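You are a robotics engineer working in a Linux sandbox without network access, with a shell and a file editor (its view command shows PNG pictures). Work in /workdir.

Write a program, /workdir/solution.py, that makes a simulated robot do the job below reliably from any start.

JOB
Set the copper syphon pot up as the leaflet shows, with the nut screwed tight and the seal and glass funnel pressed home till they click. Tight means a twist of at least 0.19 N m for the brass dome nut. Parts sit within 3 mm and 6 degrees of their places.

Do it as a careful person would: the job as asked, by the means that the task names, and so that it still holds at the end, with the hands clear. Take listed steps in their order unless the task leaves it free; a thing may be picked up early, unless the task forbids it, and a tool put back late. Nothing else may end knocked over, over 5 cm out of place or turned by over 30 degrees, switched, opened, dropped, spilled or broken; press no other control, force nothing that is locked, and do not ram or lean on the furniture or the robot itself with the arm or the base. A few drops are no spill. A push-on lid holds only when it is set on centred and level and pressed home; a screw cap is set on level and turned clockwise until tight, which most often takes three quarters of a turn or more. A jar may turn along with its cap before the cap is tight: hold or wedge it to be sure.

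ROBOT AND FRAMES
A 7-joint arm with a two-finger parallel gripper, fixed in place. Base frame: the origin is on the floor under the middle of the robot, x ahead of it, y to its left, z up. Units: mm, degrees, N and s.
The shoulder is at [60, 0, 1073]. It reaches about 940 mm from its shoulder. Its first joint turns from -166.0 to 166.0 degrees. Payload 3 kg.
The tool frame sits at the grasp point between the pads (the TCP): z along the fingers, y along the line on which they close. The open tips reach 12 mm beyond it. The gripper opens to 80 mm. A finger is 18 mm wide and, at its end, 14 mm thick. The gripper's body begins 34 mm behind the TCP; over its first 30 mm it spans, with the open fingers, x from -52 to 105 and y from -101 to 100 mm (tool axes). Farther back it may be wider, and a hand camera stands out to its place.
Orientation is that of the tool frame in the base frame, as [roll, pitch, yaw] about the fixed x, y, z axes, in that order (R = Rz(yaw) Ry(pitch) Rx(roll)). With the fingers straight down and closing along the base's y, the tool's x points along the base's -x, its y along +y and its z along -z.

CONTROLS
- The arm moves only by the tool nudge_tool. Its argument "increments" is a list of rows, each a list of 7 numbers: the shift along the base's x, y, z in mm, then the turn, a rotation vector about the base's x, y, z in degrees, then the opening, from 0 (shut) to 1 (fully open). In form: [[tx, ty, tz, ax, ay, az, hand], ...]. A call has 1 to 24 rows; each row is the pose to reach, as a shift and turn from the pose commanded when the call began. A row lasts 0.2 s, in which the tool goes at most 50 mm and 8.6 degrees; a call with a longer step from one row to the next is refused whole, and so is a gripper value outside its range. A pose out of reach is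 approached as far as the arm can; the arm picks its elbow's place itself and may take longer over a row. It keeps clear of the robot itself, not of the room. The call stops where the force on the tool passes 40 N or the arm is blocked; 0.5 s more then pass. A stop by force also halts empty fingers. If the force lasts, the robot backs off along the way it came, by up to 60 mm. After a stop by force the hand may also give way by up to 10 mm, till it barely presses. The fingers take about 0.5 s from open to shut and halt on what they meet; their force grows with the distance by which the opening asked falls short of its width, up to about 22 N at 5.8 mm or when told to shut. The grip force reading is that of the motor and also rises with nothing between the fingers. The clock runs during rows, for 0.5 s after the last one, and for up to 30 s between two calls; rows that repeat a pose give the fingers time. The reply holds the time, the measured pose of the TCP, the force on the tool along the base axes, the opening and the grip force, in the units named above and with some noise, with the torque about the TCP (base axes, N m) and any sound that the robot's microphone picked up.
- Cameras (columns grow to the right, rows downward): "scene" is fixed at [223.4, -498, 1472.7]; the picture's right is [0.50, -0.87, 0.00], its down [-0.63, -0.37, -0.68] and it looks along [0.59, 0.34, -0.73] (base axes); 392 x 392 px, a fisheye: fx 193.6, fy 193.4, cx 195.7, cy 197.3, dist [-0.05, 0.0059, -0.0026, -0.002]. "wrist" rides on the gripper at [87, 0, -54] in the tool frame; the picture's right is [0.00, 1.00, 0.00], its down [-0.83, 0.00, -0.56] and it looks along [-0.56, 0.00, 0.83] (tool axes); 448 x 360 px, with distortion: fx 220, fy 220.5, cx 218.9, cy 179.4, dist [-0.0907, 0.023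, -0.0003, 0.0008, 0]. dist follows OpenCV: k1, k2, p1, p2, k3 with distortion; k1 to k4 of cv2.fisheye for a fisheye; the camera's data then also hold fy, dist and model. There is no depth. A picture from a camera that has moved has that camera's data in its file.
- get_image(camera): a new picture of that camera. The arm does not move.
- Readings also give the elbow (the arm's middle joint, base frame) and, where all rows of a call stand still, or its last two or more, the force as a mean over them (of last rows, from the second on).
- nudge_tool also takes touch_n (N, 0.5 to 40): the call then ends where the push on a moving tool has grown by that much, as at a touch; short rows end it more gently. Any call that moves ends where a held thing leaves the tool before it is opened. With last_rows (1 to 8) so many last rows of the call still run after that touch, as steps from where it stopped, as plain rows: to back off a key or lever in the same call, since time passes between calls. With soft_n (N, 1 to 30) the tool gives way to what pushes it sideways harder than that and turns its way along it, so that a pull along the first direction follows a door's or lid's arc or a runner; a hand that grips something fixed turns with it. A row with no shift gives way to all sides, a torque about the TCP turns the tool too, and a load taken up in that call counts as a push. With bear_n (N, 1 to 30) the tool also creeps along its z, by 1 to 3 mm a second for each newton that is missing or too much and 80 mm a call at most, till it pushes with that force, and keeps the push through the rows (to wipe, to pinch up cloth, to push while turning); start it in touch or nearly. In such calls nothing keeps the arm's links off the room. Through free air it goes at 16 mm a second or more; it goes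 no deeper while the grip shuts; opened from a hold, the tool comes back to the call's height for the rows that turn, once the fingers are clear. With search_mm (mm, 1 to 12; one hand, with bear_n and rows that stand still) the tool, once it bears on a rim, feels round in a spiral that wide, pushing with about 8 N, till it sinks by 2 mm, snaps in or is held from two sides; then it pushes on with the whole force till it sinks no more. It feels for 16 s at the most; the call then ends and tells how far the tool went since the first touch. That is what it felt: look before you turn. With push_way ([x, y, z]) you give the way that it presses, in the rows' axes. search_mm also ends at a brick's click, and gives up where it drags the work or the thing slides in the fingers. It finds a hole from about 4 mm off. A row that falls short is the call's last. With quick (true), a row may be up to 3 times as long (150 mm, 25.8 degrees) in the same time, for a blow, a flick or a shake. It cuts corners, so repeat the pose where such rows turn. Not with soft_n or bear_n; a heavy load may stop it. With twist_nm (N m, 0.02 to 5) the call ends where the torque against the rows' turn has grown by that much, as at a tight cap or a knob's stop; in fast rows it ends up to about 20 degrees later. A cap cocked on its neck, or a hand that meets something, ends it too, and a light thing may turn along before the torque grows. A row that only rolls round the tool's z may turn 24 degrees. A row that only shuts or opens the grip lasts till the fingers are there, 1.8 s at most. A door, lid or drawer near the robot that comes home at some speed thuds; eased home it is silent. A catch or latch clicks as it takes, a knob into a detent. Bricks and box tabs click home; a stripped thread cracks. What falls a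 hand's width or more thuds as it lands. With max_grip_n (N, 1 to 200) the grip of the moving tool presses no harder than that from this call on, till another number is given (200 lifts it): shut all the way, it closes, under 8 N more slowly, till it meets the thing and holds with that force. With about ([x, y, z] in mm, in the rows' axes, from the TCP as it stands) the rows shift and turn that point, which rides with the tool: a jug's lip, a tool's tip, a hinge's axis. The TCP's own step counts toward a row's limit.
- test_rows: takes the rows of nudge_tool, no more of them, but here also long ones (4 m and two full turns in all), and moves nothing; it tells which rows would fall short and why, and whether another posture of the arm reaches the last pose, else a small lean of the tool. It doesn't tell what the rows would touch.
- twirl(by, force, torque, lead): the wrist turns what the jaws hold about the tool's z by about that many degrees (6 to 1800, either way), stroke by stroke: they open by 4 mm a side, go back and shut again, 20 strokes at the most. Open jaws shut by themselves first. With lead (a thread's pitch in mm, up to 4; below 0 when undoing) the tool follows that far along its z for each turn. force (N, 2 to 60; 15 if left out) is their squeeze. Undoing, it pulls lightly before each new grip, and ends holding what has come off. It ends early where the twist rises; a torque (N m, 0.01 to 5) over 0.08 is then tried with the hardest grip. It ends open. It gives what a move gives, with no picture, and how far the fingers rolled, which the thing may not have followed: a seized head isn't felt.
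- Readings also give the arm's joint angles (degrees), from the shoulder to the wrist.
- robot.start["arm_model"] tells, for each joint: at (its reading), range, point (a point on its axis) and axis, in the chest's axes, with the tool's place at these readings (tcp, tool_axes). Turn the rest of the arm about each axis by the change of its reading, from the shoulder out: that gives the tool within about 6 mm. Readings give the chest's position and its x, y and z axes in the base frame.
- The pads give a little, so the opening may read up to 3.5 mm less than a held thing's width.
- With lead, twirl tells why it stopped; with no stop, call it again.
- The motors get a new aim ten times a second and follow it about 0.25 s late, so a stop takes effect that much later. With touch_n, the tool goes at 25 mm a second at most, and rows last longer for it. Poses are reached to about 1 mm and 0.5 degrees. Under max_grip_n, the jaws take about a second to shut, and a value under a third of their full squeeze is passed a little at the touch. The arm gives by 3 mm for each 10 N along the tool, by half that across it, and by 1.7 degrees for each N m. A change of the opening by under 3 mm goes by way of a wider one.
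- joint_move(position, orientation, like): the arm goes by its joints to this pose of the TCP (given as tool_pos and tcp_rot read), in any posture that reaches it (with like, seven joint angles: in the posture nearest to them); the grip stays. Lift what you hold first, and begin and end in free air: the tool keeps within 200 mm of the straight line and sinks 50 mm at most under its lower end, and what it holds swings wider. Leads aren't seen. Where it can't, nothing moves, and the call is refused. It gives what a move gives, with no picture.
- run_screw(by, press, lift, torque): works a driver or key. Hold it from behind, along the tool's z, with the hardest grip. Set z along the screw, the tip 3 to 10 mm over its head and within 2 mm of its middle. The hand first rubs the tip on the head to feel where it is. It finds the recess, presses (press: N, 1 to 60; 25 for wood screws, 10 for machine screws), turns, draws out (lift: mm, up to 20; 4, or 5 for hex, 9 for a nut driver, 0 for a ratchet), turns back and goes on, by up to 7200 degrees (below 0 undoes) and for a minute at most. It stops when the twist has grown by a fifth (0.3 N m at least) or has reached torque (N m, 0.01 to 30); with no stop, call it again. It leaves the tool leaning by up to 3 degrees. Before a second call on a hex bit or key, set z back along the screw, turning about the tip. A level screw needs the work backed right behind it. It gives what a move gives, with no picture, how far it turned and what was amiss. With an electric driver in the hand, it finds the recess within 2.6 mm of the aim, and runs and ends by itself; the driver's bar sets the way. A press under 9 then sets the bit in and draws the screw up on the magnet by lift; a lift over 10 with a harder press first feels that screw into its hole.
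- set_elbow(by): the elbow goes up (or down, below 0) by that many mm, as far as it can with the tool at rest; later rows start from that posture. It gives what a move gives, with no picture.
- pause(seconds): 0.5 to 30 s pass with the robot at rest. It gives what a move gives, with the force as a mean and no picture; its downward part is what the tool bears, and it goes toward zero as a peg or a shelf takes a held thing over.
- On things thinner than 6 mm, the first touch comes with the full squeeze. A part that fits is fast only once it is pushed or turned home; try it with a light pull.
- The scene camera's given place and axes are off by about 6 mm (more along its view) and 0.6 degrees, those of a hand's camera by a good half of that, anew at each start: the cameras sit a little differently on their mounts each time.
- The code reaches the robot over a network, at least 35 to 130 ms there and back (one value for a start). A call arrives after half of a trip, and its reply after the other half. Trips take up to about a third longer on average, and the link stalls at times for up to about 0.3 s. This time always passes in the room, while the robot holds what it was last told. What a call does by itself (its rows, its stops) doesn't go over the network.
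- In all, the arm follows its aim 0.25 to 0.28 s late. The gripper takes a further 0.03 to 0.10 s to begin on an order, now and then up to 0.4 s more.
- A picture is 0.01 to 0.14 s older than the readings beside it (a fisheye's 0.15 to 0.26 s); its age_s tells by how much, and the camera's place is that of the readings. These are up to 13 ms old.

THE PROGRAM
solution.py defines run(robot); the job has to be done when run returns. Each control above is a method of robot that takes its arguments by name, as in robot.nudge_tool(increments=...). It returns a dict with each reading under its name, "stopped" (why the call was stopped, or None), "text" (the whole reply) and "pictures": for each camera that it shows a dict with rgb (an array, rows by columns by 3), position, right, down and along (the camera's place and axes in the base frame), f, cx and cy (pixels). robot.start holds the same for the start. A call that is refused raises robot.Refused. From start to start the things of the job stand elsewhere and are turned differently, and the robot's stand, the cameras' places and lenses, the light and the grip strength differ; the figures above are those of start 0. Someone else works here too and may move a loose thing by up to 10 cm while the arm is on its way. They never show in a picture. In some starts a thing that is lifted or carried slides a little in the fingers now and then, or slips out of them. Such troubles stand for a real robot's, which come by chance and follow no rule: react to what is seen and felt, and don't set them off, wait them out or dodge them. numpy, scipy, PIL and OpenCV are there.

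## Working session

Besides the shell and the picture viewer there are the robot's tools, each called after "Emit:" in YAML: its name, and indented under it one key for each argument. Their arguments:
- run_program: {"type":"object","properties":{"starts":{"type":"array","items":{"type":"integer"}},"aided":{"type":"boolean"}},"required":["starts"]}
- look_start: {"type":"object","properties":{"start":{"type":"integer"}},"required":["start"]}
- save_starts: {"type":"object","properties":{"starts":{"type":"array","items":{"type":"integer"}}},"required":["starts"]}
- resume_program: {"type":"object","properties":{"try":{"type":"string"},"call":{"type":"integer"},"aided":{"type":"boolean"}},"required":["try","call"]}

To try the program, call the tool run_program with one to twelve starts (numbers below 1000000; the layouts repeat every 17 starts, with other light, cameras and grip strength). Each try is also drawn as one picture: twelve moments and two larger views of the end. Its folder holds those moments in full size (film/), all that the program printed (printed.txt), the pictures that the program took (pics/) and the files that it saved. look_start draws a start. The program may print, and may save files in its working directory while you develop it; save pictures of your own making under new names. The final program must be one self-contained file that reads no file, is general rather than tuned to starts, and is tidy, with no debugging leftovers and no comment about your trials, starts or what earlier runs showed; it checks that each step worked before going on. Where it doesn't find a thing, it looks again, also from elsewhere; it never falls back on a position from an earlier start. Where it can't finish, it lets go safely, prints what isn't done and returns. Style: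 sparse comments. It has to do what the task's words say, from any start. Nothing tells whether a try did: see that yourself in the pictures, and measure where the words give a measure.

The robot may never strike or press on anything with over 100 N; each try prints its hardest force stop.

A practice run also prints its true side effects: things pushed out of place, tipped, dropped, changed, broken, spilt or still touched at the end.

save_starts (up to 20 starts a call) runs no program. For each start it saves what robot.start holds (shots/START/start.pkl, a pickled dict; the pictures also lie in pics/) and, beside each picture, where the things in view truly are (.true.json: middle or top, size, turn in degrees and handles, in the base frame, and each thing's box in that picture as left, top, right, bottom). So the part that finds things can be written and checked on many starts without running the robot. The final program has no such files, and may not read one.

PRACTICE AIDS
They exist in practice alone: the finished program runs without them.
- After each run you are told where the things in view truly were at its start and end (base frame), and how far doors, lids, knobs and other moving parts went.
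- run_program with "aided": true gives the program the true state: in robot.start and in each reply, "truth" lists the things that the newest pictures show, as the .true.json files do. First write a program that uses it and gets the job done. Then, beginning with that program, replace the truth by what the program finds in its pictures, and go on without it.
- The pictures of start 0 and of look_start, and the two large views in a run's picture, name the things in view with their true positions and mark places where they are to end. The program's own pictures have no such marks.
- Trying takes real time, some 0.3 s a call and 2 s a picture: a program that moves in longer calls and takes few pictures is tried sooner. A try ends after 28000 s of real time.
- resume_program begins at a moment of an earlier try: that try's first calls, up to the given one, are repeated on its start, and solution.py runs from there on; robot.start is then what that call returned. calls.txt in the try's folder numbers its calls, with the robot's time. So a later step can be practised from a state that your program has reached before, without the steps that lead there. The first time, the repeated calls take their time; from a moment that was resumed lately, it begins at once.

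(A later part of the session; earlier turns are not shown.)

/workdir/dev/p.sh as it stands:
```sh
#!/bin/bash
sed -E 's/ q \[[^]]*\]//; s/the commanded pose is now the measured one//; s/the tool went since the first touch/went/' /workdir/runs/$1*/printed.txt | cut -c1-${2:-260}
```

Emit:
run_program:
  starts: [0]
  aided: true

```text
start 0: the program ran to its end; ended at 448 s after 308 calls; force stops 0; side effects: vac paddle is still touched; picture: runs/018_start0/film.png
truly, at the start (base frame, mm): copper spirit burner middle [637.0, 396.0, 769.0], turned -35.0 degrees; white wick holder middle [415.0, 712.0, 775.0], turned -25.0 degrees; steel snuffer middle [492.0, 338.0, 761.0], turned -68.0 degrees; steel windscreen middle [672.0, 263.0, 777.0], turned -36.0 degrees; copper fork arm middle [318.0, 610.0, 754.0], turned -32.0 degrees; collared glass globe middle [491.0, 700.0, 818.0], turned -25.0 degrees; white cloth filter middle [347.0, 750.0, 803.0], turned -25.0 degrees; copper syphon lid middle [757.0, 378.0, 764.0], turned -56.0 degrees; round handled stirrer middle [470.0, 763.0, 823.0], turned -25.0 degrees; brass dome nut middle [420.0, 578.0, 761.0], turned -54.0 degrees; red rubber seal middle [451.0, 400.0, 760.0], turned -37.0 degrees; small glass funnel middle [415.0, 771.0, 877.0], turned -25.0 degrees; walnut syphon stand middle [535.0, 493.0, 854.0], turned -45.0 degrees; beech drying board middle [442.0, 736.0, 810.0], turned -25.0 degrees
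truly, at the end (base frame, mm): copper spirit burner middle [637.0, 396.0, 769.0], turned -35.0 degrees; steel windscreen middle [672.0, 263.0, 777.0], turned -36.0 degrees; copper fork arm middle [522.0, 511.0, 935.0], turned -42.0 degrees; collared glass globe middle [537.0, 497.0, 888.0], turned -105.0 degrees; copper syphon lid middle [608.0, 436.0, 1057.0], turned -40.0 degrees; round handled stirrer middle [530.0, 403.0, 1243.0], turned -45.0 degrees; small glass funnel middle [562.0, 476.0, 957.0], turned -40.0 degrees
truly, parts that move: dial turns from 0 (shut) to 355 (open) degrees: 0 at the start, 0 to 0 on the way, 0 at the end
ilter [559.0, 485.0, 1040.0] -48.0 36 [990.0, 1090.0]
[249] opened [ 1.   0.  -4.7] [574.2, 468.2, 1079.8] F [0.36, -0.25, 0.09] M [-0.01, -0.03, 0.0] w 20.7 q [43, 19, -1, 95, 1, 54, -1] 
   truth white cloth filter [566.0, 472.0, 1003.0] -31.0 16 [951.0, 1054.0]
   truth white cloth filter [572.0, 467.0, 1001.0] -31.0 23 [948.0, 1053.0]
===== lid call 252
   truth copper syphon lid [757.0, 378.0, 764.0] -56.0 0 [750.0, 778.0]
[267] at grasp [757. 378. 779.] [756.8, 378.2, 778.8] F [0.3, 0.5, -0.3] M [0.01, -0.01, -0.01] w 33.8 q [9, 67, 30, 66, -40, 44, 25] 
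[268] shut [756.9, 378.1, 778.9] F [0.0, 0.04, -0.03] M [0.01, 0.0, 0.0] w 16.0 q [9, 67, 30, 66, -40, 44, 25] 
[270] lifted [ 0.1   0.07 -0.44] [758.4, 378.4, 820.1] F [0.1, 0.07, -0.44] M [0.01, -0.03, -0.01] w 16.0 q [7, 64, 33, 68, -41, 47, 25] 
   truth copper syphon lid [758.0, 378.0, 805.0] -56.0 0 [791.0, 820.0]
[273] hover [574.6, 470.1, 1141.4] F [0.5, 0.5, -0.9] M [0.03, 0.03, 0.03] w 16.0 q [-1, 28, 55, 86, -25, 67, 12] 
   truth copper syphon lid [574.0, 470.0, 1127.0] -34.0 0 [1112.0, 1141.0]
[280] entry [ 572.9  468.  1118.9] [573.2, 467.9, 1127.9] F [-0.6, 0.2, -0.8] M [0.02, 0.04, -0.01] w 16.0 q [-1, 27, 54, 88, -25, 65, 12] 
   truth copper syphon lid [573.0, 468.0, 1113.0] -34.0 0 [1098.0, 1128.0]
[283] felt [-1.2 -0.4 -8.9] [ 0.37  0.01 -0.51] [571.7, 467.5, 1110.1] F [0.37, 0.01, -0.51] M [0.0, -0.01, -0.01] w 16.0 q [-2, 27, 54, 91, -25, 62, 13] 
   truth copper syphon lid [572.0, 467.0, 1095.0] -35.0 0 [1081.0, 1110.0]
[286] opened [-1.2 -0.5 -8.8] [571.7, 467.5, 1110.1] F [0.07, -0.15, -0.15] M [0.02, 0.02, 0.01] w 24.2 q [-2, 27, 54, 91, -25, 62, 13] 
   truth copper syphon lid [608.0, 436.0, 1057.0] -40.0 48 [1020.0, 1095.0]
   truth copper syphon lid [608.0, 436.0, 1057.0] -40.0 48 [1020.0, 1095.0]
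===== stirrer call 289
   truth round handled stirrer [470.0, 763.0, 823.0] -25.0 0 [753.0, 893.0]
[299] at grasp [465.2 761.2 886.1] [466.2, 761.3, 886.4] F [0.5, -0.4, -0.4] M [-0.02, 0.02, 0.0] w 22.1 q [50, 68, 32, 53, -76, 51, 81] 
[300] shut [466.2, 761.3, 886.4] F [-0.15, 0.0, 0.05] M [0.01, 0.03, 0.02] w 4.1 q [50, 68, 32, 53, -76, 51, 81] 
[302] lifted [0.28 0.   0.01] [463.1, 761.4, 928.1] F [0.28, 0.0, 0.01] M [-0.04, 0.0, -0.02] w 4.1 q [49, 64, 33, 55, -74, 53, 80] 
   truth round handled stirrer [468.0, 763.0, 868.0] 20.0 0 [798.0, 938.0]
[308] TROUBLE no clear way [527.7, 406.1, 1303.0] F [0.4, 0.2, -0.1] M [0.0, 0.02, 0.01] w 4.1 q [108, 43, -90, 73, 7, 90, 70]
```

```bash
cd /workdir; dev/p.sh 018 320 | sed -n '/== nut/,$p' | grep -v eased
```

```text
===== nut call 40
   truth brass dome nut [420.0, 578.0, 761.0] -54.0 0 [750.0, 772.0]
[49] at grasp [420. 578. 765.] [419.8, 577.3, 764.8] F [-0.2, 0.1, 0.0] M [-0.01, -0.01, 0.0] w 43.6 
[50] shut [419.8, 577.2, 764.7] F [0.06, -0.07, -0.06] M [0.0, 0.01, 0.03] w 24.9 
[52] lifted [ 0.09 -0.04 -0.49] [421.7, 578.1, 811.1] F [0.09, -0.04, -0.49] M [0.0, 0.01, -0.01] w 24.9 
   truth brass dome nut [422.0, 578.0, 808.0] -54.0 0 [796.0, 819.0]
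[55] hover [493.9, 534.2, 993.7] F [-0.3, 0.1, -0.6] M [-0.01, 0.01, 0.01] w 24.9 
   truth brass dome nut [494.0, 534.0, 990.0] -21.0 0 [979.0, 1001.0]
[62] entry [493.8 533.7 963.7] [494.0, 533.9, 977.5] F [-0.1, 0.4, -0.7] M [0.0, 0.02, -0.02] w 24.9 
   truth brass dome nut [494.0, 534.0, 974.0] -21.0 0 [963.0, 985.0]
[65] felt [-0.4  0.1  9.9] [-0.12  0.19 -0.13] [493.4, 533.8, 973.6] F [-0.12, 0.19, -0.13] M [-0.02, 0.02, -0.04] w 24.9 
   truth brass dome nut [493.0, 534.0, 970.0] -21.0 0 [959.0, 981.0]
[67] bear 5 [-0.5  0.6  9.9] [493.3, 534.3, 973.6] F [0.69, 0.01, 4.1] M [0.0, -0.02, -0.03] w 24.9 
   truth brass dome nut [493.0, 534.0, 970.0] -21.0 0 [959.0, 981.0]
   truth copper fork arm [523.0, 511.0, 936.0] -41.0 16 [916.0, 957.0]
[69] turned [-0.3  0.6  9.4] [493.5, 534.3, 973.1] F [-1.0, -1.9, 6.5] M [0.0, 0.06, 0.01] w 24.9 
   truth brass dome nut [493.0, 535.0, 970.0] -141.0 3 [958.0, 982.0]
   truth copper fork arm [523.0, 511.0, 936.0] -41.0 16 [916.0, 957.0]
[78] twirl [-1.6  0.8  7.5] [-179.4, -0.2, -76.7] [492.2, 534.5, 971.2] F [-0.05, -0.27, 0.38] M [0.03, -0.02, -0.02] w 0.0 heard: thud | fingers rolled: 0.0 | strokes: 0 | stopped: the grip shut on nothing
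   truth brass dome nut [487.0, 373.0, 761.0] -46.0 180 [750.0, 772.0]
   truth copper fork arm [523.0, 511.0, 936.0] -41.0 16 [916.0, 956.0]
   truth walnut syphon stand [535.0, 500.0, 854.0] -41.0 0 [750.0, 959.0]
[80] twirl [-1.6  0.8  7.6] [-179.4, -0.2, -76.7] [492.2, 534.5, 971.3] F [-0.07, -0.22, -0.07] M [-0.02, 0.06, 0.02] w 0.0 fingers rolled: 0.0 | strokes: 0 | stopped: the jaws are shut, and hold nothing
   truth brass dome nut [487.0, 373.0, 761.0] -46.0 180 [750.0, 772.0]
   truth copper fork arm [523.0, 511.0, 936.0] -41.0 16 [916.0, 956.0]
   truth walnut syphon stand [535.0, 500.0, 854.0] -41.0 0 [750.0, 959.0]
[82] opened [-1.6  0.8  7.6] [492.2, 534.5, 971.3] F [0.08, -0.48, 0.12] M [0.02, -0.01, 0.02] w 33.7 
   truth brass dome nut [487.0, 373.0, 761.0] -46.0 180 [750.0, 772.0]
   truth brass dome nut [487.0, 373.0, 761.0] -46.0 180 [750.0, 772.0]
===== globe call 85
   truth collared glass globe [491.0, 700.0, 818.0] -25.0 0 [762.0, 874.0]
[97] at grasp [491. 700. 878.] [490.3, 701.2, 876.7] F [-0.4, 0.2, -0.7] M [-0.01, 0.02, 0.04] w 73.9 
[98] shut [490.2, 701.1, 877.0] F [-0.33, 0.03, 0.04] M [0.01, 0.05, 0.0] w 54.6 
[100] lifted [-0.16 -0.26 -1.71] [492.0, 699.9, 937.5] F [-0.16, -0.26, -1.71] M [-0.01, -0.05, 0.01] w 54.6 
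   truth collared glass globe [493.0, 698.0, 878.0] -25.0 1 [822.0, 935.0]
[103] hover [616.5, 430.0, 969.0] F [-0.3, 0.1, -1.8] M [0.01, 0.01, -0.01] w 53.9 
   truth collared glass globe [616.0, 429.0, 910.0] -92.0 1 [853.0, 966.0]
[110] slid in [548.5, 490.4, 968.5] F [-0.5, -0.7, -2.3] M [0.01, 0.04, 0.01] w 53.9 
[116] entry [548.7 490.4 955.5] [548.0, 490.2, 966.9] F [-1.1, -0.2, -1.2] M [0.04, 0.0, -0.03] w 53.9 
   truth collared glass globe [547.0, 489.0, 907.0] -92.0 0 [851.0, 964.0]
[119] felt [ 1.1 -0.1  2.7] [ 0.2   0.   -1.53] [550.0, 490.3, 958.6] F [0.2, 0.0, -1.53] M [-0.01, 0.0, 0.02] w 53.9 
   truth collared glass globe [549.0, 489.0, 899.0] -92.0 1 [843.0, 956.0]
[122] opened [-0.2  0.1  3.3] [548.5, 490.5, 958.8] F [-0.2, -0.06, 0.48] M [0.06, 0.02, -0.02] w 63.9 
   truth collared glass globe [543.0, 491.0, 890.0] -105.0 11 [826.0, 954.0]
   truth collared glass globe [543.0, 491.0, 890.0] -105.0 11 [826.0, 954.0]
===== seal call 125
   truth red rubber seal [451.0, 400.0, 760.0] -36.0 0 [750.0, 770.0]
[135] at grasp [451. 400. 774.] [451.0, 400.2, 774.3] F [0.0, -0.4, 0.3] M [0.03, -0.02, -0.01] w 59.6 
[136] shut [451.4, 400.1, 774.1] F [-0.37, 0.1, 0.1] M [0.01, -0.05, -0.01] w 40.4 
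[138] lifted [ 0.01 -0.18 -0.3 ] [450.9, 399.7, 813.4] F [0.01, -0.18, -0.3] M [0.01, -0.01, 0.01] w 40.4 
   truth red rubber seal [450.0, 400.0, 799.0] -36.0 0 [789.0, 809.0]
[140] hover [542.2, 490.9, 990.6] F [-0.4, -0.1, -0.2] M [0.01, -0.02, -0.03] w 40.4 
   truth red rubber seal [542.0, 491.0, 976.0] -9.0 0 [966.0, 986.0]
[147] entry [543.3 491.2 960.1] [543.9, 491.1, 973.5] F [0.6, -0.3, 1.1] M [0.01, 0.02, -0.04] w 40.4 
   truth red rubber seal [543.0, 491.0, 959.0] -9.0 1 [949.0, 970.0]
[150] felt [ 0.7 -0.3 13. ] [0.16 0.13 0.2 ] [544.5, 490.0, 973.3] F [0.16, 0.13, 0.2] M [-0.01, -0.02, -0.03] w 40.4 
   truth red rubber seal [544.0, 489.0, 959.0] -9.0 1 [949.0, 969.0]
[152] bear 8 [ 2.1 -1.3 11. ] [545.4, 489.9, 971.1] F [-0.44, -0.76, 6.8] M [0.09, 0.01, 0.0] w 40.4 
   truth red rubber seal [545.0, 490.0, 957.0] -9.0 0 [947.0, 967.0]
[154] bear 15 [ 2.6 -1.  10.5] [545.9, 490.2, 970.6] F [0.98, -2.31, 13.63] M [0.07, 0.11, -0.04] w 40.4 
   truth red rubber seal [545.0, 490.0, 957.0] -9.0 0 [947.0, 967.0]
[156] bear 25 [ 4.9 -2.6 -1. ] [548.2, 488.6, 959.1] F [2.61, -5.16, 19.71] M [0.2, 0.34, 0.08] w 40.3 
   truth red rubber seal [546.0, 489.0, 951.0] -7.0 17 [933.0, 969.0]
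[168] opened [ 2.1 -1.3  2.3] [545.4, 489.9, 962.4] F [0.2, -0.18, 0.03] M [0.0, 0.0, 0.01] w 49.3 
   truth red rubber seal [551.0, 486.0, 950.0] 6.0 57 [920.0, 980.0]
   truth red rubber seal [551.0, 486.0, 950.0] 6.0 57 [920.0, 980.0]
===== funnel call 171
   truth small glass funnel [415.0, 771.0, 877.0] -25.0 0 [772.0, 982.0]
[182] at grasp [415. 771. 972.] [414.1, 771.2, 971.4] F [0.2, -0.4, 0.9] M [-0.02, -0.01, 0.01] w 79.5 
[183] shut [414.3, 771.1, 971.5] F [0.0, -0.1, -0.03] M [-0.01, 0.0, 0.01] w 71.5 
[185] lifted [-0.09 -0.04 -1.11] [415.6, 771.9, 1086.6] F [-0.09, -0.04, -1.11] M [-0.01, 0.0, -0.02] w 71.5 
   truth small glass funnel [417.0, 773.0, 992.0] -25.0 1 [887.0, 1098.0]
[187] hover [551.0, 484.5, 1178.7] F [-0.1, -1.0, -0.8] M [0.0, 0.03, 0.01] w 70.7 
   truth small glass funnel [552.0, 486.0, 1084.0] -38.0 1 [978.0, 1190.0]
[194] entry [ 550.8  485.8 1061.5] [550.7, 485.2, 1162.9] F [-0.3, 2.0, 18.3] M [0.55, 0.14, 0.01] w 70.6 
   truth small glass funnel [551.0, 487.0, 1071.0] -36.0 1 [965.0, 1177.0]
[197] felt [ -0.2   0.3 103. ] [-0.62  1.85  3.93] [550.6, 485.9, 1164.5] F [-0.62, 1.85, 3.93] M [0.44, 0.09, -0.01] w 70.5 
   truth small glass funnel [551.0, 486.0, 1073.0] -36.0 2 [967.0, 1180.0]
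[199] bear 8 [  0.2  -0.4 102.1] [551.0, 485.4, 1163.6] F [-0.71, 1.36, 6.01] M [0.28, 0.12, 0.01] w 70.6 
   truth small glass funnel [551.0, 486.0, 1073.0] -36.0 2 [966.0, 1179.0]
[201] bear 15 [ 0.7 -1.4 71.7] [551.5, 484.4, 1133.2] F [0.16, 0.25, 3.96] M [-0.21, 0.21, 0.04] w 70.6 heard: snap
   truth small glass funnel [554.0, 485.0, 1042.0] -36.0 1 [936.0, 1148.0]
[203] bear 25 [ 1.2 -1.9 66.1] [552.0, 483.9, 1127.6] F [0.53, -0.27, 19.78] M [0.2, 0.01, 0.03] w 70.6 
   truth small glass funnel [554.0, 485.0, 1038.0] -36.0 1 [933.0, 1144.0]
[215] opened [ 1.5 -1.9 69. ] [552.3, 483.9, 1130.5] F [0.14, -0.12, 0.16] M [-0.01, -0.02, -0.02] w 79.9 
   truth small glass funnel [556.0, 483.0, 1044.0] -36.0 2 [937.0, 1150.0]
   truth small glass funnel [573.0, 468.0, 990.0] -34.0 28 [879.0, 1101.0]
===== filter call 218
   truth white cloth filter [347.0, 750.0, 803.0] -25.0 0 [755.0, 850.0]
[230] at grasp [347. 750. 854.] [347.0, 750.3, 854.4] F [-0.8, 0.2, 0.7] M [-0.01, -0.04, -0.01] w 31.2 
[231] shut [347.0, 750.3, 854.5] F [0.04, -0.18, 0.04] M [-0.03, 0.03, 0.01] w 12.6 
[233] lifted [-0.06  0.32 -0.2 ] [346.3, 749.8, 898.8] F [-0.06, 0.32, -0.2] M [-0.01, -0.04, 0.02] w 12.6 
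   truth white cloth filter [346.0, 750.0, 847.0] -26.0 0 [799.0, 894.0]
[236] hover [572.2, 469.2, 1215.7] F [-0.1, 0.3, 0.3] M [0.03, -0.01, 0.01] w 12.6 
   truth white cloth filter [573.0, 470.0, 1164.0] -47.0 0 [1116.0, 1211.0]
[243] entry [ 573.2  468.2 1084.5] [572.5, 468.4, 1097.7] F [1.0, -0.4, -0.4] M [-0.02, -0.04, -0.04] w 16.9 
   truth white cloth filter [558.0, 486.0, 1058.0] -48.0 36 [1008.0, 1108.0]
[246] felt [ 1.3 -0.9 -4.9] [ 0.7  -0.54  0.24] [574.5, 467.4, 1079.8] F [0.7, -0.54, 0.24] M [-0.06, -0.04, 0.03] w 16.9 
   truth white cloth filter [559.0, 485.0, 1040.0] -48.0 36 [990.0, 1090.0]
[249] opened [ 1.   0.  -4.7] [574.2, 468.2, 1079.8] F [0.36, -0.25, 0.09] M [-0.01, -0.03, 0.0] w 20.7 
   truth white cloth filter [566.0, 472.0, 1003.0] -31.0 16 [951.0, 1054.0]
   truth white cloth filter [572.0, 467.0, 1001.0] -31.0 23 [948.0, 1053.0]
===== lid call 252
   truth copper syphon lid [757.0, 378.0, 764.0] -56.0 0 [750.0, 778.0]
[267] at grasp [757. 378. 779.] [756.8, 378.2, 778.8] F [0.3, 0.5, -0.3] M [0.01, -0.01, -0.01] w 33.8 
[268] shut [756.9, 378.1, 778.9] F [0.0, 0.04, -0.03] M [0.01, 0.0, 0.0] w 16.0 
[270] lifted [ 0.1   0.07 -0.44] [758.4, 378.4, 820.1] F [0.1, 0.07, -0.44] M [0.01, -0.03, -0.01] w 16.0 
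   truth copper syphon lid [758.0, 378.0, 805.0] -56.0 0 [791.0, 820.0]
[273] hover [574.6, 470.1, 1141.4] F [0.5, 0.5, -0.9] M [0.03, 0.03, 0.03] w 16.0 
   truth copper syphon lid [574.0, 470.0, 1127.0] -34.0 0 [1112.0, 1141.0]
[280] entry [ 572.9  468.  1118.9] [573.2, 467.9, 1127.9] F [-0.6, 0.2, -0.8] M [0.02, 0.04, -0.01] w 16.0 
   truth copper syphon lid [573.0, 468.0, 1113.0] -34.0 0 [1098.0, 1128.0]
[283] felt [-1.2 -0.4 -8.9] [ 0.37  0.01 -0.51] [571.7, 467.5, 1110.1] F [0.37, 0.01, -0.51] M [0.0, -0.01, -0.01] w 16.0 
   truth copper syphon lid [572.0, 467.0, 1095.0] -35.0 0 [1081.0, 1110.0]
[286] opened [-1.2 -0.5 -8.8] [571.7, 467.5, 1110.1] F [0.07, -0.15, -0.15] M [0.02, 0.02, 0.01] w 24.2 
   truth copper syphon lid [608.0, 436.0, 1057.0] -40.0 48 [1020.0, 1095.0]
   truth copper syphon lid [608.0, 436.0, 1057.0] -40.0 48 [1020.0, 1095.0]
===== stirrer call 289
   truth round handled stirrer [470.0, 763.0, 823.0] -25.0 0 [753.0, 893.0]
[299] at grasp [465.2 761.2 886.1] [466.2, 761.3, 886.4] F [0.5, -0.4, -0.4] M [-0.02, 0.02, 0.0] w 22.1 
[300] shut [466.2, 761.3, 886.4] F [-0.15, 0.0, 0.05] M [0.01, 0.03, 0.02] w 4.1 
[302] lifted [0.28 0.   0.01] [463.1, 761.4, 928.1] F [0.28, 0.0, 0.01] M [-0.04, 0.0, -0.02] w 4.1 
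   truth round handled stirrer [468.0, 763.0, 868.0] 20.0 0 [798.0, 938.0]
[308] TROUBLE no clear way [527.7, 406.1, 1303.0] F [0.4, 0.2, -0.1] M [0.0, 0.02, 0.01] w 4.1 
```

```bash
cd /workdir; ls; ls src dev runs; wc -l src/* dev/*; cat src/10_geometry.py src/20_parts.py
```

```text
dev
pics
runs
shots
solution.py
src
start0
tmp
dev:
ba.py
base.py
e1.py
e2.py
e3.py
e4.py
geo.py
kin.py
lay.py
load.py
log.py
p.sh
rect.py
show.py

runs:
002_start1
003_start0
004_start9
005_start0
006_start12
007_start15
008_start15
009_start0
010_start0
011_start0
012_start0
013_start0
014_start0
015_start0
016_start0
017_start0
018_start0

src:
10_geometry.py
20_parts.py
30_vision.py
40_body.py
50_arm.py
60_bench.py
70_job.py
  248 src/10_geometry.py
   47 src/20_parts.py
  148 src/30_vision.py
  109 src/40_body.py
   72 src/50_arm.py
  104 src/60_bench.py
  128 src/70_job.py
   52 dev/ba.py
   68 dev/base.py
   26 dev/e1.py
   21 dev/e2.py
   68 dev/e3.py
   17 dev/e4.py
   16 dev/geo.py
   30 dev/kin.py
   11 dev/lay.py
   31 dev/load.py
   35 dev/log.py
    2 dev/p.sh
   38 dev/rect.py
   10 dev/show.py
 1281 total
"""Assembles the copper syphon pot in the order of its leaflet.

Parts are found by matching the edges of their shapes to hand-camera pictures.
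Poses are 4 x 4 matrices in the base frame; units are mm, degrees and N.
"""
import itertools

import cv2
import numpy as np
from scipy.optimize import least_squares
from scipy.spatial.transform import Rotation

UP = np.array([0.0, 0.0, 1.0])


# ---------------------------------------------------------------- geometry

def norm(v):
    return np.linalg.norm(v, axis=-1)


def unit(v):
    v = np.asarray(v, float)
    return v / np.maximum(norm(v), 1e-9)[..., None]


def turn(x=0.0, y=0.0, z=0.0):
    return Rotation.from_rotvec([x, y, z], degrees=True).as_matrix()


def rotvec(R):
    return Rotation.from_matrix(R).as_rotvec(degrees=True)


def pose(p=(0, 0, 0), R=None):
    T = np.eye(4)
    T[:3, 3] = p
    if R is not None:
        T[:3, :3] = R
    return T


def inv(T):
    return pose(-T[:3, :3].T @ T[:3, 3], T[:3, :3].T)


def apply(T, points):
    return np.asarray(points, float) @ T[:3, :3].T + T[:3, 3]


def shifted(T, d):
    return pose(T[:3, 3] + d, T[:3, :3])


def raised(T, height):
    return shifted(T, UP * height)


def blend(A, B, s):
    R = turn(*(s * rotvec(B[:3, :3] @ A[:3, :3].T))) @ A[:3, :3]
    return pose(A[:3, 3] + s * (B[:3, 3] - A[:3, 3]), R)


def apart(A, B):
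    return norm(A[:3, 3] - B[:3, 3]), norm(rotvec(A[:3, :3] @ B[:3, :3].T))


def heading(v):
    return np.degrees(np.arctan2(v[1], v[0]))


def wrap(angle, period=360.0):
    return (angle + period / 2) % period - period / 2


def tilt(T):
    return np.degrees(np.arccos(np.clip(T[2, 2], -1, 1)))


def arc(x, y, r, start, end, n):
    a = np.radians(np.linspace(start, end, n))
    return list(zip(x + r * np.cos(a), y + r * np.sin(a)))


def rounded(x, y, r):
    corners = ((x - r, y - r), (r - x, y - r), (r - x, r - y), (x - r, r - y))
    return [p for k, c in enumerate(corners) for p in arc(*c, r, 90 * k, 90 * k + 90, 6)]


def square(x, y, half):
    return [(x - half, y - half), (x + half, y - half), (x + half, y + half), (x - half, y + half)]


def subdivide(lengths, step):
    """Evenly spaced samples on several stretches: the stretch of each and the fraction along it."""
    count = np.maximum(1, np.round(np.asarray(lengths) / step).astype(int))
    index = np.repeat(np.arange(len(count)), count)
    return index, (np.arange(len(index)) - (np.cumsum(count) - count)[index] + 0.5) / count[index]


class Outline:
    """Closed plane loops, with the material on their left, and their signed distance."""
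    RES = 4

    def __init__(self, loops):
        loops = [np.array(loop, float) for loop in loops]
        self.a = np.vstack(loops)
        self.d = np.vstack([np.roll(loop, -1, 0) - loop for loop in loops])
        self.n = unit(self.d[:, ::-1] * [1, -1])
        self.n_before = np.vstack([unit((loop - np.roll(loop, 1, 0))[:, ::-1] * [1, -1]) for loop in loops])
        self.crease = (self.n * self.n_before).sum(1) < 0.8
        self.lo, self.hi = self.a.min(0) - 12, self.a.max(0) + 12
        solid = np.zeros((np.ceil((self.hi - self.lo) * self.RES).astype(int) + 2)[::-1], np.uint8)
        cv2.fillPoly(solid, [np.round((loop - self.lo) * self.RES * 16).astype(np.int32) for loop in loops], 1, shift=4)
        outside, inside = (cv2.distanceTransform(m, cv2.DIST_L2, 5) for m in (1 - solid, solid))
        self.table = (outside - np.maximum(inside - 1, 0)) / self.RES

    def distance(self, a, b):
        ca, cb = np.clip(a, self.lo[0], self.hi[0]), np.clip(b, self.lo[1], self.hi[1])
        d = self.table[((cb - self.lo[1]) * self.RES + 0.5).astype(int), ((ca - self.lo[0]) * self.RES + 0.5).astype(int)]
        return d + 0.8 * np.hypot(a - ca, b - cb)


class Lathe:
    """A solid of revolution about an upright axis, from its (radius, height) section."""

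    def __init__(self, section, at=(0, 0), glass=False):
        self.at, self.glass = np.array([*at, 0.0]), glass
        self.outline = Outline([section])
        mirrored = [(-r, z) for r, z in section[-2:0:-1]] if section[0][0] == 0 else []
        self.section = Outline([list(section) + mirrored])
        r, z = self.outline.a.T
        self.box = self.at + [[-r.max(), -r.max(), z.min()], [r.max(), r.max(), z.max()]]

    def distance(self, P):
        return self.section.distance(np.hypot(P[:, 0] - self.at[0], P[:, 1] - self.at[1]), P[:, 2])

    def place(self, rz, angle):
        return self.at + np.c_[rz[:, 0] * np.cos(angle), rz[:, 0] * np.sin(angle), rz[:, 1]]

    def skin(self, step):
        o = self.outline
        k, s = subdivide(norm(o.d), step)
        rz = np.vstack([o.a[k] + s[:, None] * o.d[k], o.a])
        k, s = subdivide(2 * np.pi * rz[:, 0], step)
        return self.place(rz[k], 2 * np.pi * s)

    def edges(self, eye, step):
        o, e = self.outline, eye - self.at
        reach, bearing = np.hypot(e[0], e[1]) + 1e-6, np.arctan2(e[1], e[0])
        k, s = subdivide(2 * np.pi * o.a[:, 0], step)
        angle = 2 * np.pi * s
        sight = np.c_[reach * np.cos(angle - bearing), np.full(len(k), e[2])] - o.a[k]
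        front, before = (sight * o.n[k]).sum(1) > 0, (sight * o.n_before[k]).sum(1) > 0
        keep = ((front != before) | (o.crease[k] & front)) & (o.a[k, 0] > 0)
        angle = angle[keep]
        points = [self.place(o.a[k[keep]], angle)]
        tangents = [np.c_[-np.sin(angle), np.cos(angle), 0 * angle]]
        k, s = subdivide(norm(o.d), step)
        rz = o.a[k] + s[:, None] * o.d[k]
        cosine = (rz[:, 0] - o.n[k, 1] * (e[2] - rz[:, 1]) / (o.n[k, 0] + 1e-9)) / reach
        keep = (abs(cosine) < 1) & (o.n[k, 0] > 0)
        for side in (1, -1):
            angle = bearing + side * np.arccos(cosine[keep])
            points.append(self.place(rz[keep], angle))
            tangents.append(self.place(unit(o.d[k[keep]]), angle) - self.at)
        return np.vstack(points), np.vstack(tangents)


class Prism:
    """Plane loops drawn out from one height to another."""
    glass = False

    def __init__(self, loops, low, high, axes=(0, 1, 2)):
        self.outline, self.low, self.high = Outline(loops), low, high
        self.frame = np.eye(3)[list(axes)]
        self.box = np.c_[[self.outline.a.min(0), self.outline.a.max(0)], [low, high]] @ self.frame

    def distance(self, P):
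        a, b, c = (P @ self.frame.T).T
        flat, high = self.outline.distance(a, b), np.maximum(self.low - c, c - self.high)
        return np.hypot(np.maximum(flat, 0), np.maximum(high, 0)) + np.minimum(np.maximum(flat, high), 0)

    def skin(self, step):
        o = self.outline
        k, s = subdivide(norm(o.d), step)
        rim = np.vstack([o.a[k] + s[:, None] * o.d[k], o.a])
        grid = np.mgrid[o.lo[0]:o.hi[0]:step, o.lo[1]:o.hi[1]:step].reshape(2, -1).T
        face = grid[o.distance(*grid.T) < 0]
        levels = np.linspace(self.low, self.high, int((self.high - self.low) / step) + 2)
        layers = [(rim, z) for z in levels] + [(face, self.low), (face, self.high)]
        return np.vstack([np.c_[p, np.full(len(p), z)] for p, z in layers]) @ self.frame

    def edges(self, eye, step):
        o, e = self.outline, self.frame @ eye
        k, s = subdivide(norm(o.d), step)
        rim, along = o.a[k] + s[:, None] * o.d[k], np.c_[unit(o.d[k]), 0 * s]
        facing = ((e[:2] - rim) * o.n[k]).sum(1) > 0
        points, tangents = [], []
        for z, open_face in ((self.low, e[2] < self.low), (self.high, e[2] > self.high)):
            keep = facing | open_face
            points.append(np.c_[rim[keep], np.full(keep.sum(), z)])
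            tangents.append(along[keep])
        front, before = ((e[:2] - o.a) * o.n).sum(1) > 0, ((e[:2] - o.a) * o.n_before).sum(1) > 0
        corners = o.a[(front != before) | (o.crease & front)]
        k, s = subdivide(np.full(len(corners), self.high - self.low), step)
        points.append(np.c_[corners[k], self.low + s * (self.high - self.low)])
        tangents.append(np.tile(UP, (len(k), 1)))
        return np.vstack(points) @ self.frame, np.vstack(tangents) @ self.frame


class Shape:
    """A rigid body made of lathes and prisms, with its origin at the middle of its foot."""

    def __init__(self, *solids):
        self.solids = solids
        corners = np.vstack([s.box for s in solids])
        self.lo, self.hi = corners.min(0), corners.max(0)
        self.middle, self.radius = (self.lo + self.hi) / 2, norm(self.hi - self.lo) / 2
        self.round = all(isinstance(s, Lathe) for s in solids)
        skin = np.vstack([s.skin(7) for s in solids])
        self.skin = skin[self.distance(skin) > -1]

    def distance(self, P, opaque=False):
        d = np.full(len(P), 1e3)
        for solid in self.solids:
            if not (opaque and solid.glass):
                d = np.minimum(d, solid.distance(P))
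        return d

    def hides(self, P, eye, margin):
        """Which points are behind this body, as seen from the eye."""
        way, far = unit(eye - P), norm(eye - P)
        slabs = (np.array([self.lo - 2, self.hi + 2])[:, None] - P) / (way + 1e-9)
        t, end = np.maximum(slabs.min(0).max(1), 1.0), np.minimum(slabs.max(0).min(1), far)
        hidden, live = np.zeros(len(P), bool), np.flatnonzero(t < end)
        while len(live):
            d = self.distance(P[live] + t[live, None] * way[live], opaque=True)
            hidden[live[d < margin]] = True
            t[live] += np.maximum(d, 1.5)
            live = live[(d >= margin) & (t[live] < end[live])]
        return hidden

    def edges(self, eye, step):
        P, D = (np.vstack(part) for part in zip(*(s.edges(eye, step) for s in self.solids)))
        keep = ~self.hides(P, eye, -0.3)
        return P[keep], D[keep]


# ---------------------------------------------------------------- the parts

TABLE_HEIGHT = 750.0
POST, HEARTH, TUBE = (-58, 0), (18, 0), (68, 36)
PLINTH, BOARD_TOP = 19.0, 19.0
FORK_OUTLINE = (arc(0, 0, 14, 40, 320, 15) + arc(76, 0, 33, 195.8, 318, 12) + [(93, -21)]
                + arc(76, 0, 23.5, -63, -297, 20) + [(93, 21)] + arc(76, 0, 33, 42, 164.2, 12))
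PADDLE = [(-4.5, 84), (4.5, 84), (11, 104), (11, 132), (8, 138.5), (3, 140), (-3, 140), (-8, 138.5), (-11, 132), (-11, 104)]
POST_SOLID = Lathe([(0, 19), (15, 19), (15, 21), (10, 26), (8.5, 42), (9, 42), (12.5, 75), (13.5, 105), (12.5, 135), (9, 168),
                    (8, 168), (8, 186.5), (13, 186.5), (13, 190), (0, 190)], POST)
CRADLE_SOLID = Lathe([(8, 19), (12, 19), (12, 120), (8, 120)], (-40, 20))

SHAPES = {
    "stand": Shape(
        Prism([rounded(88, 58, 20), arc(*HEARTH, 29, 360, 10, 36)], 3, PLINTH),
        Lathe([(0, 3), (31, 3), (31, 15), (0, 15)], HEARTH),
        POST_SOLID,
        Prism([square(*POST, 6)], 190, 198.5),
        Lathe([(0, 198), (4, 198), (4, 208), (3, 209), (0, 209)], POST),
        Lathe([(6, 19), (9, 19), (9, 61), (6, 61)], TUBE)),
    "board": Shape(Prism([rounded(115, 56, 8)], 0, BOARD_TOP), CRADLE_SOLID),
    "burner": Shape(Lathe([(0, 0), (28, 0), (28, 20), (24.4, 20), (24.4, 26.5), (22.5, 30), (18, 33), (13, 35), (11, 38),
                           (8.5, 38), (7, 36.5), (7, 18), (0, 18)])),
    "wick holder": Shape(Lathe([(0, 0), (6.5, 0), (6.5, 13), (11, 13), (11, 24), (5.2, 24), (5.2, 33.5), (3.5, 33.5),
                                (3.5, 39), (0, 39)])),
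    "snuffer": Shape(Lathe([(0, 0), (10, 0), (10, 18), (9, 20.3), (6.5, 22), (3, 22.8), (0, 23)])),
    "windscreen": Shape(Lathe([(25.8, 0), (28.4, 0), (28.4, 54), (25.8, 54)])),
    "fork arm": Shape(Prism([FORK_OUTLINE, square(0, 0, 6.5)[::-1]], 0, 9)),
    "nut": Shape(Lathe([(0, 0), (12.8, 0), (12.8, 14), (11.8, 16.5), (9, 19.5), (4.5, 21.5), (0, 22)])),
    "globe": Shape(
        Lathe([(0, 0)] + arc(0, 39, 40, -75, 64, 14) + [(17.5, 93), (0, 93)], glass=True),
        Lathe([(16, 93), (22.5, 93), (22.5, 100), (28, 100), (28, 112), (16.5, 112)])),
    "seal": Shape(Lathe([(7, 0), (14, 0), (15.5, 10), (21, 10), (21, 20), (9.5, 20), (7, 17.5)])),
    "funnel": Shape(
        Lathe([(0, 0), (6.5, 0), (6.5, 98), (0, 98)], glass=True),
        Lathe([(7, 98), (12, 98), (12, 107), (7, 107)]),
        Lathe([(7, 107), (12, 107), (22, 110), (30, 116), (34.5, 124), (36, 134), (36, 210), (33.5, 210), (33.5, 134),
               (32, 125), (28, 118), (21, 112.5), (7, 109)], glass=True)),
    "filter": Shape(Lathe([(0, 0), (3, 0), (3, 14), (19, 14), (19, 17.5), (2.2, 19), (2.2, 80), (6.5, 80), (6.5, 95), (0, 95)])),
    "lid": Shape(Lathe([(0, 0), (32, 0), (32, 5), (37.5, 5), (37.5, 7), (25, 11.5), (10, 14), (5, 14.5), (5, 17), (8, 17),
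                        (8, 28), (0, 28)])),
    "stirrer": Shape(Lathe([(0, 0), (5, 0), (5, 85), (0, 85)]), Prism([PADDLE], -2, 2, axes=(0, 2, 1))),
}
ON_BOARD = {"wick holder": (-14, -34, 6), "globe": (60, -12, 12), "funnel": (-40, 20, 22), "filter": (-92, -28, 5),
            "stirrer": (14, 36, 3)}
```

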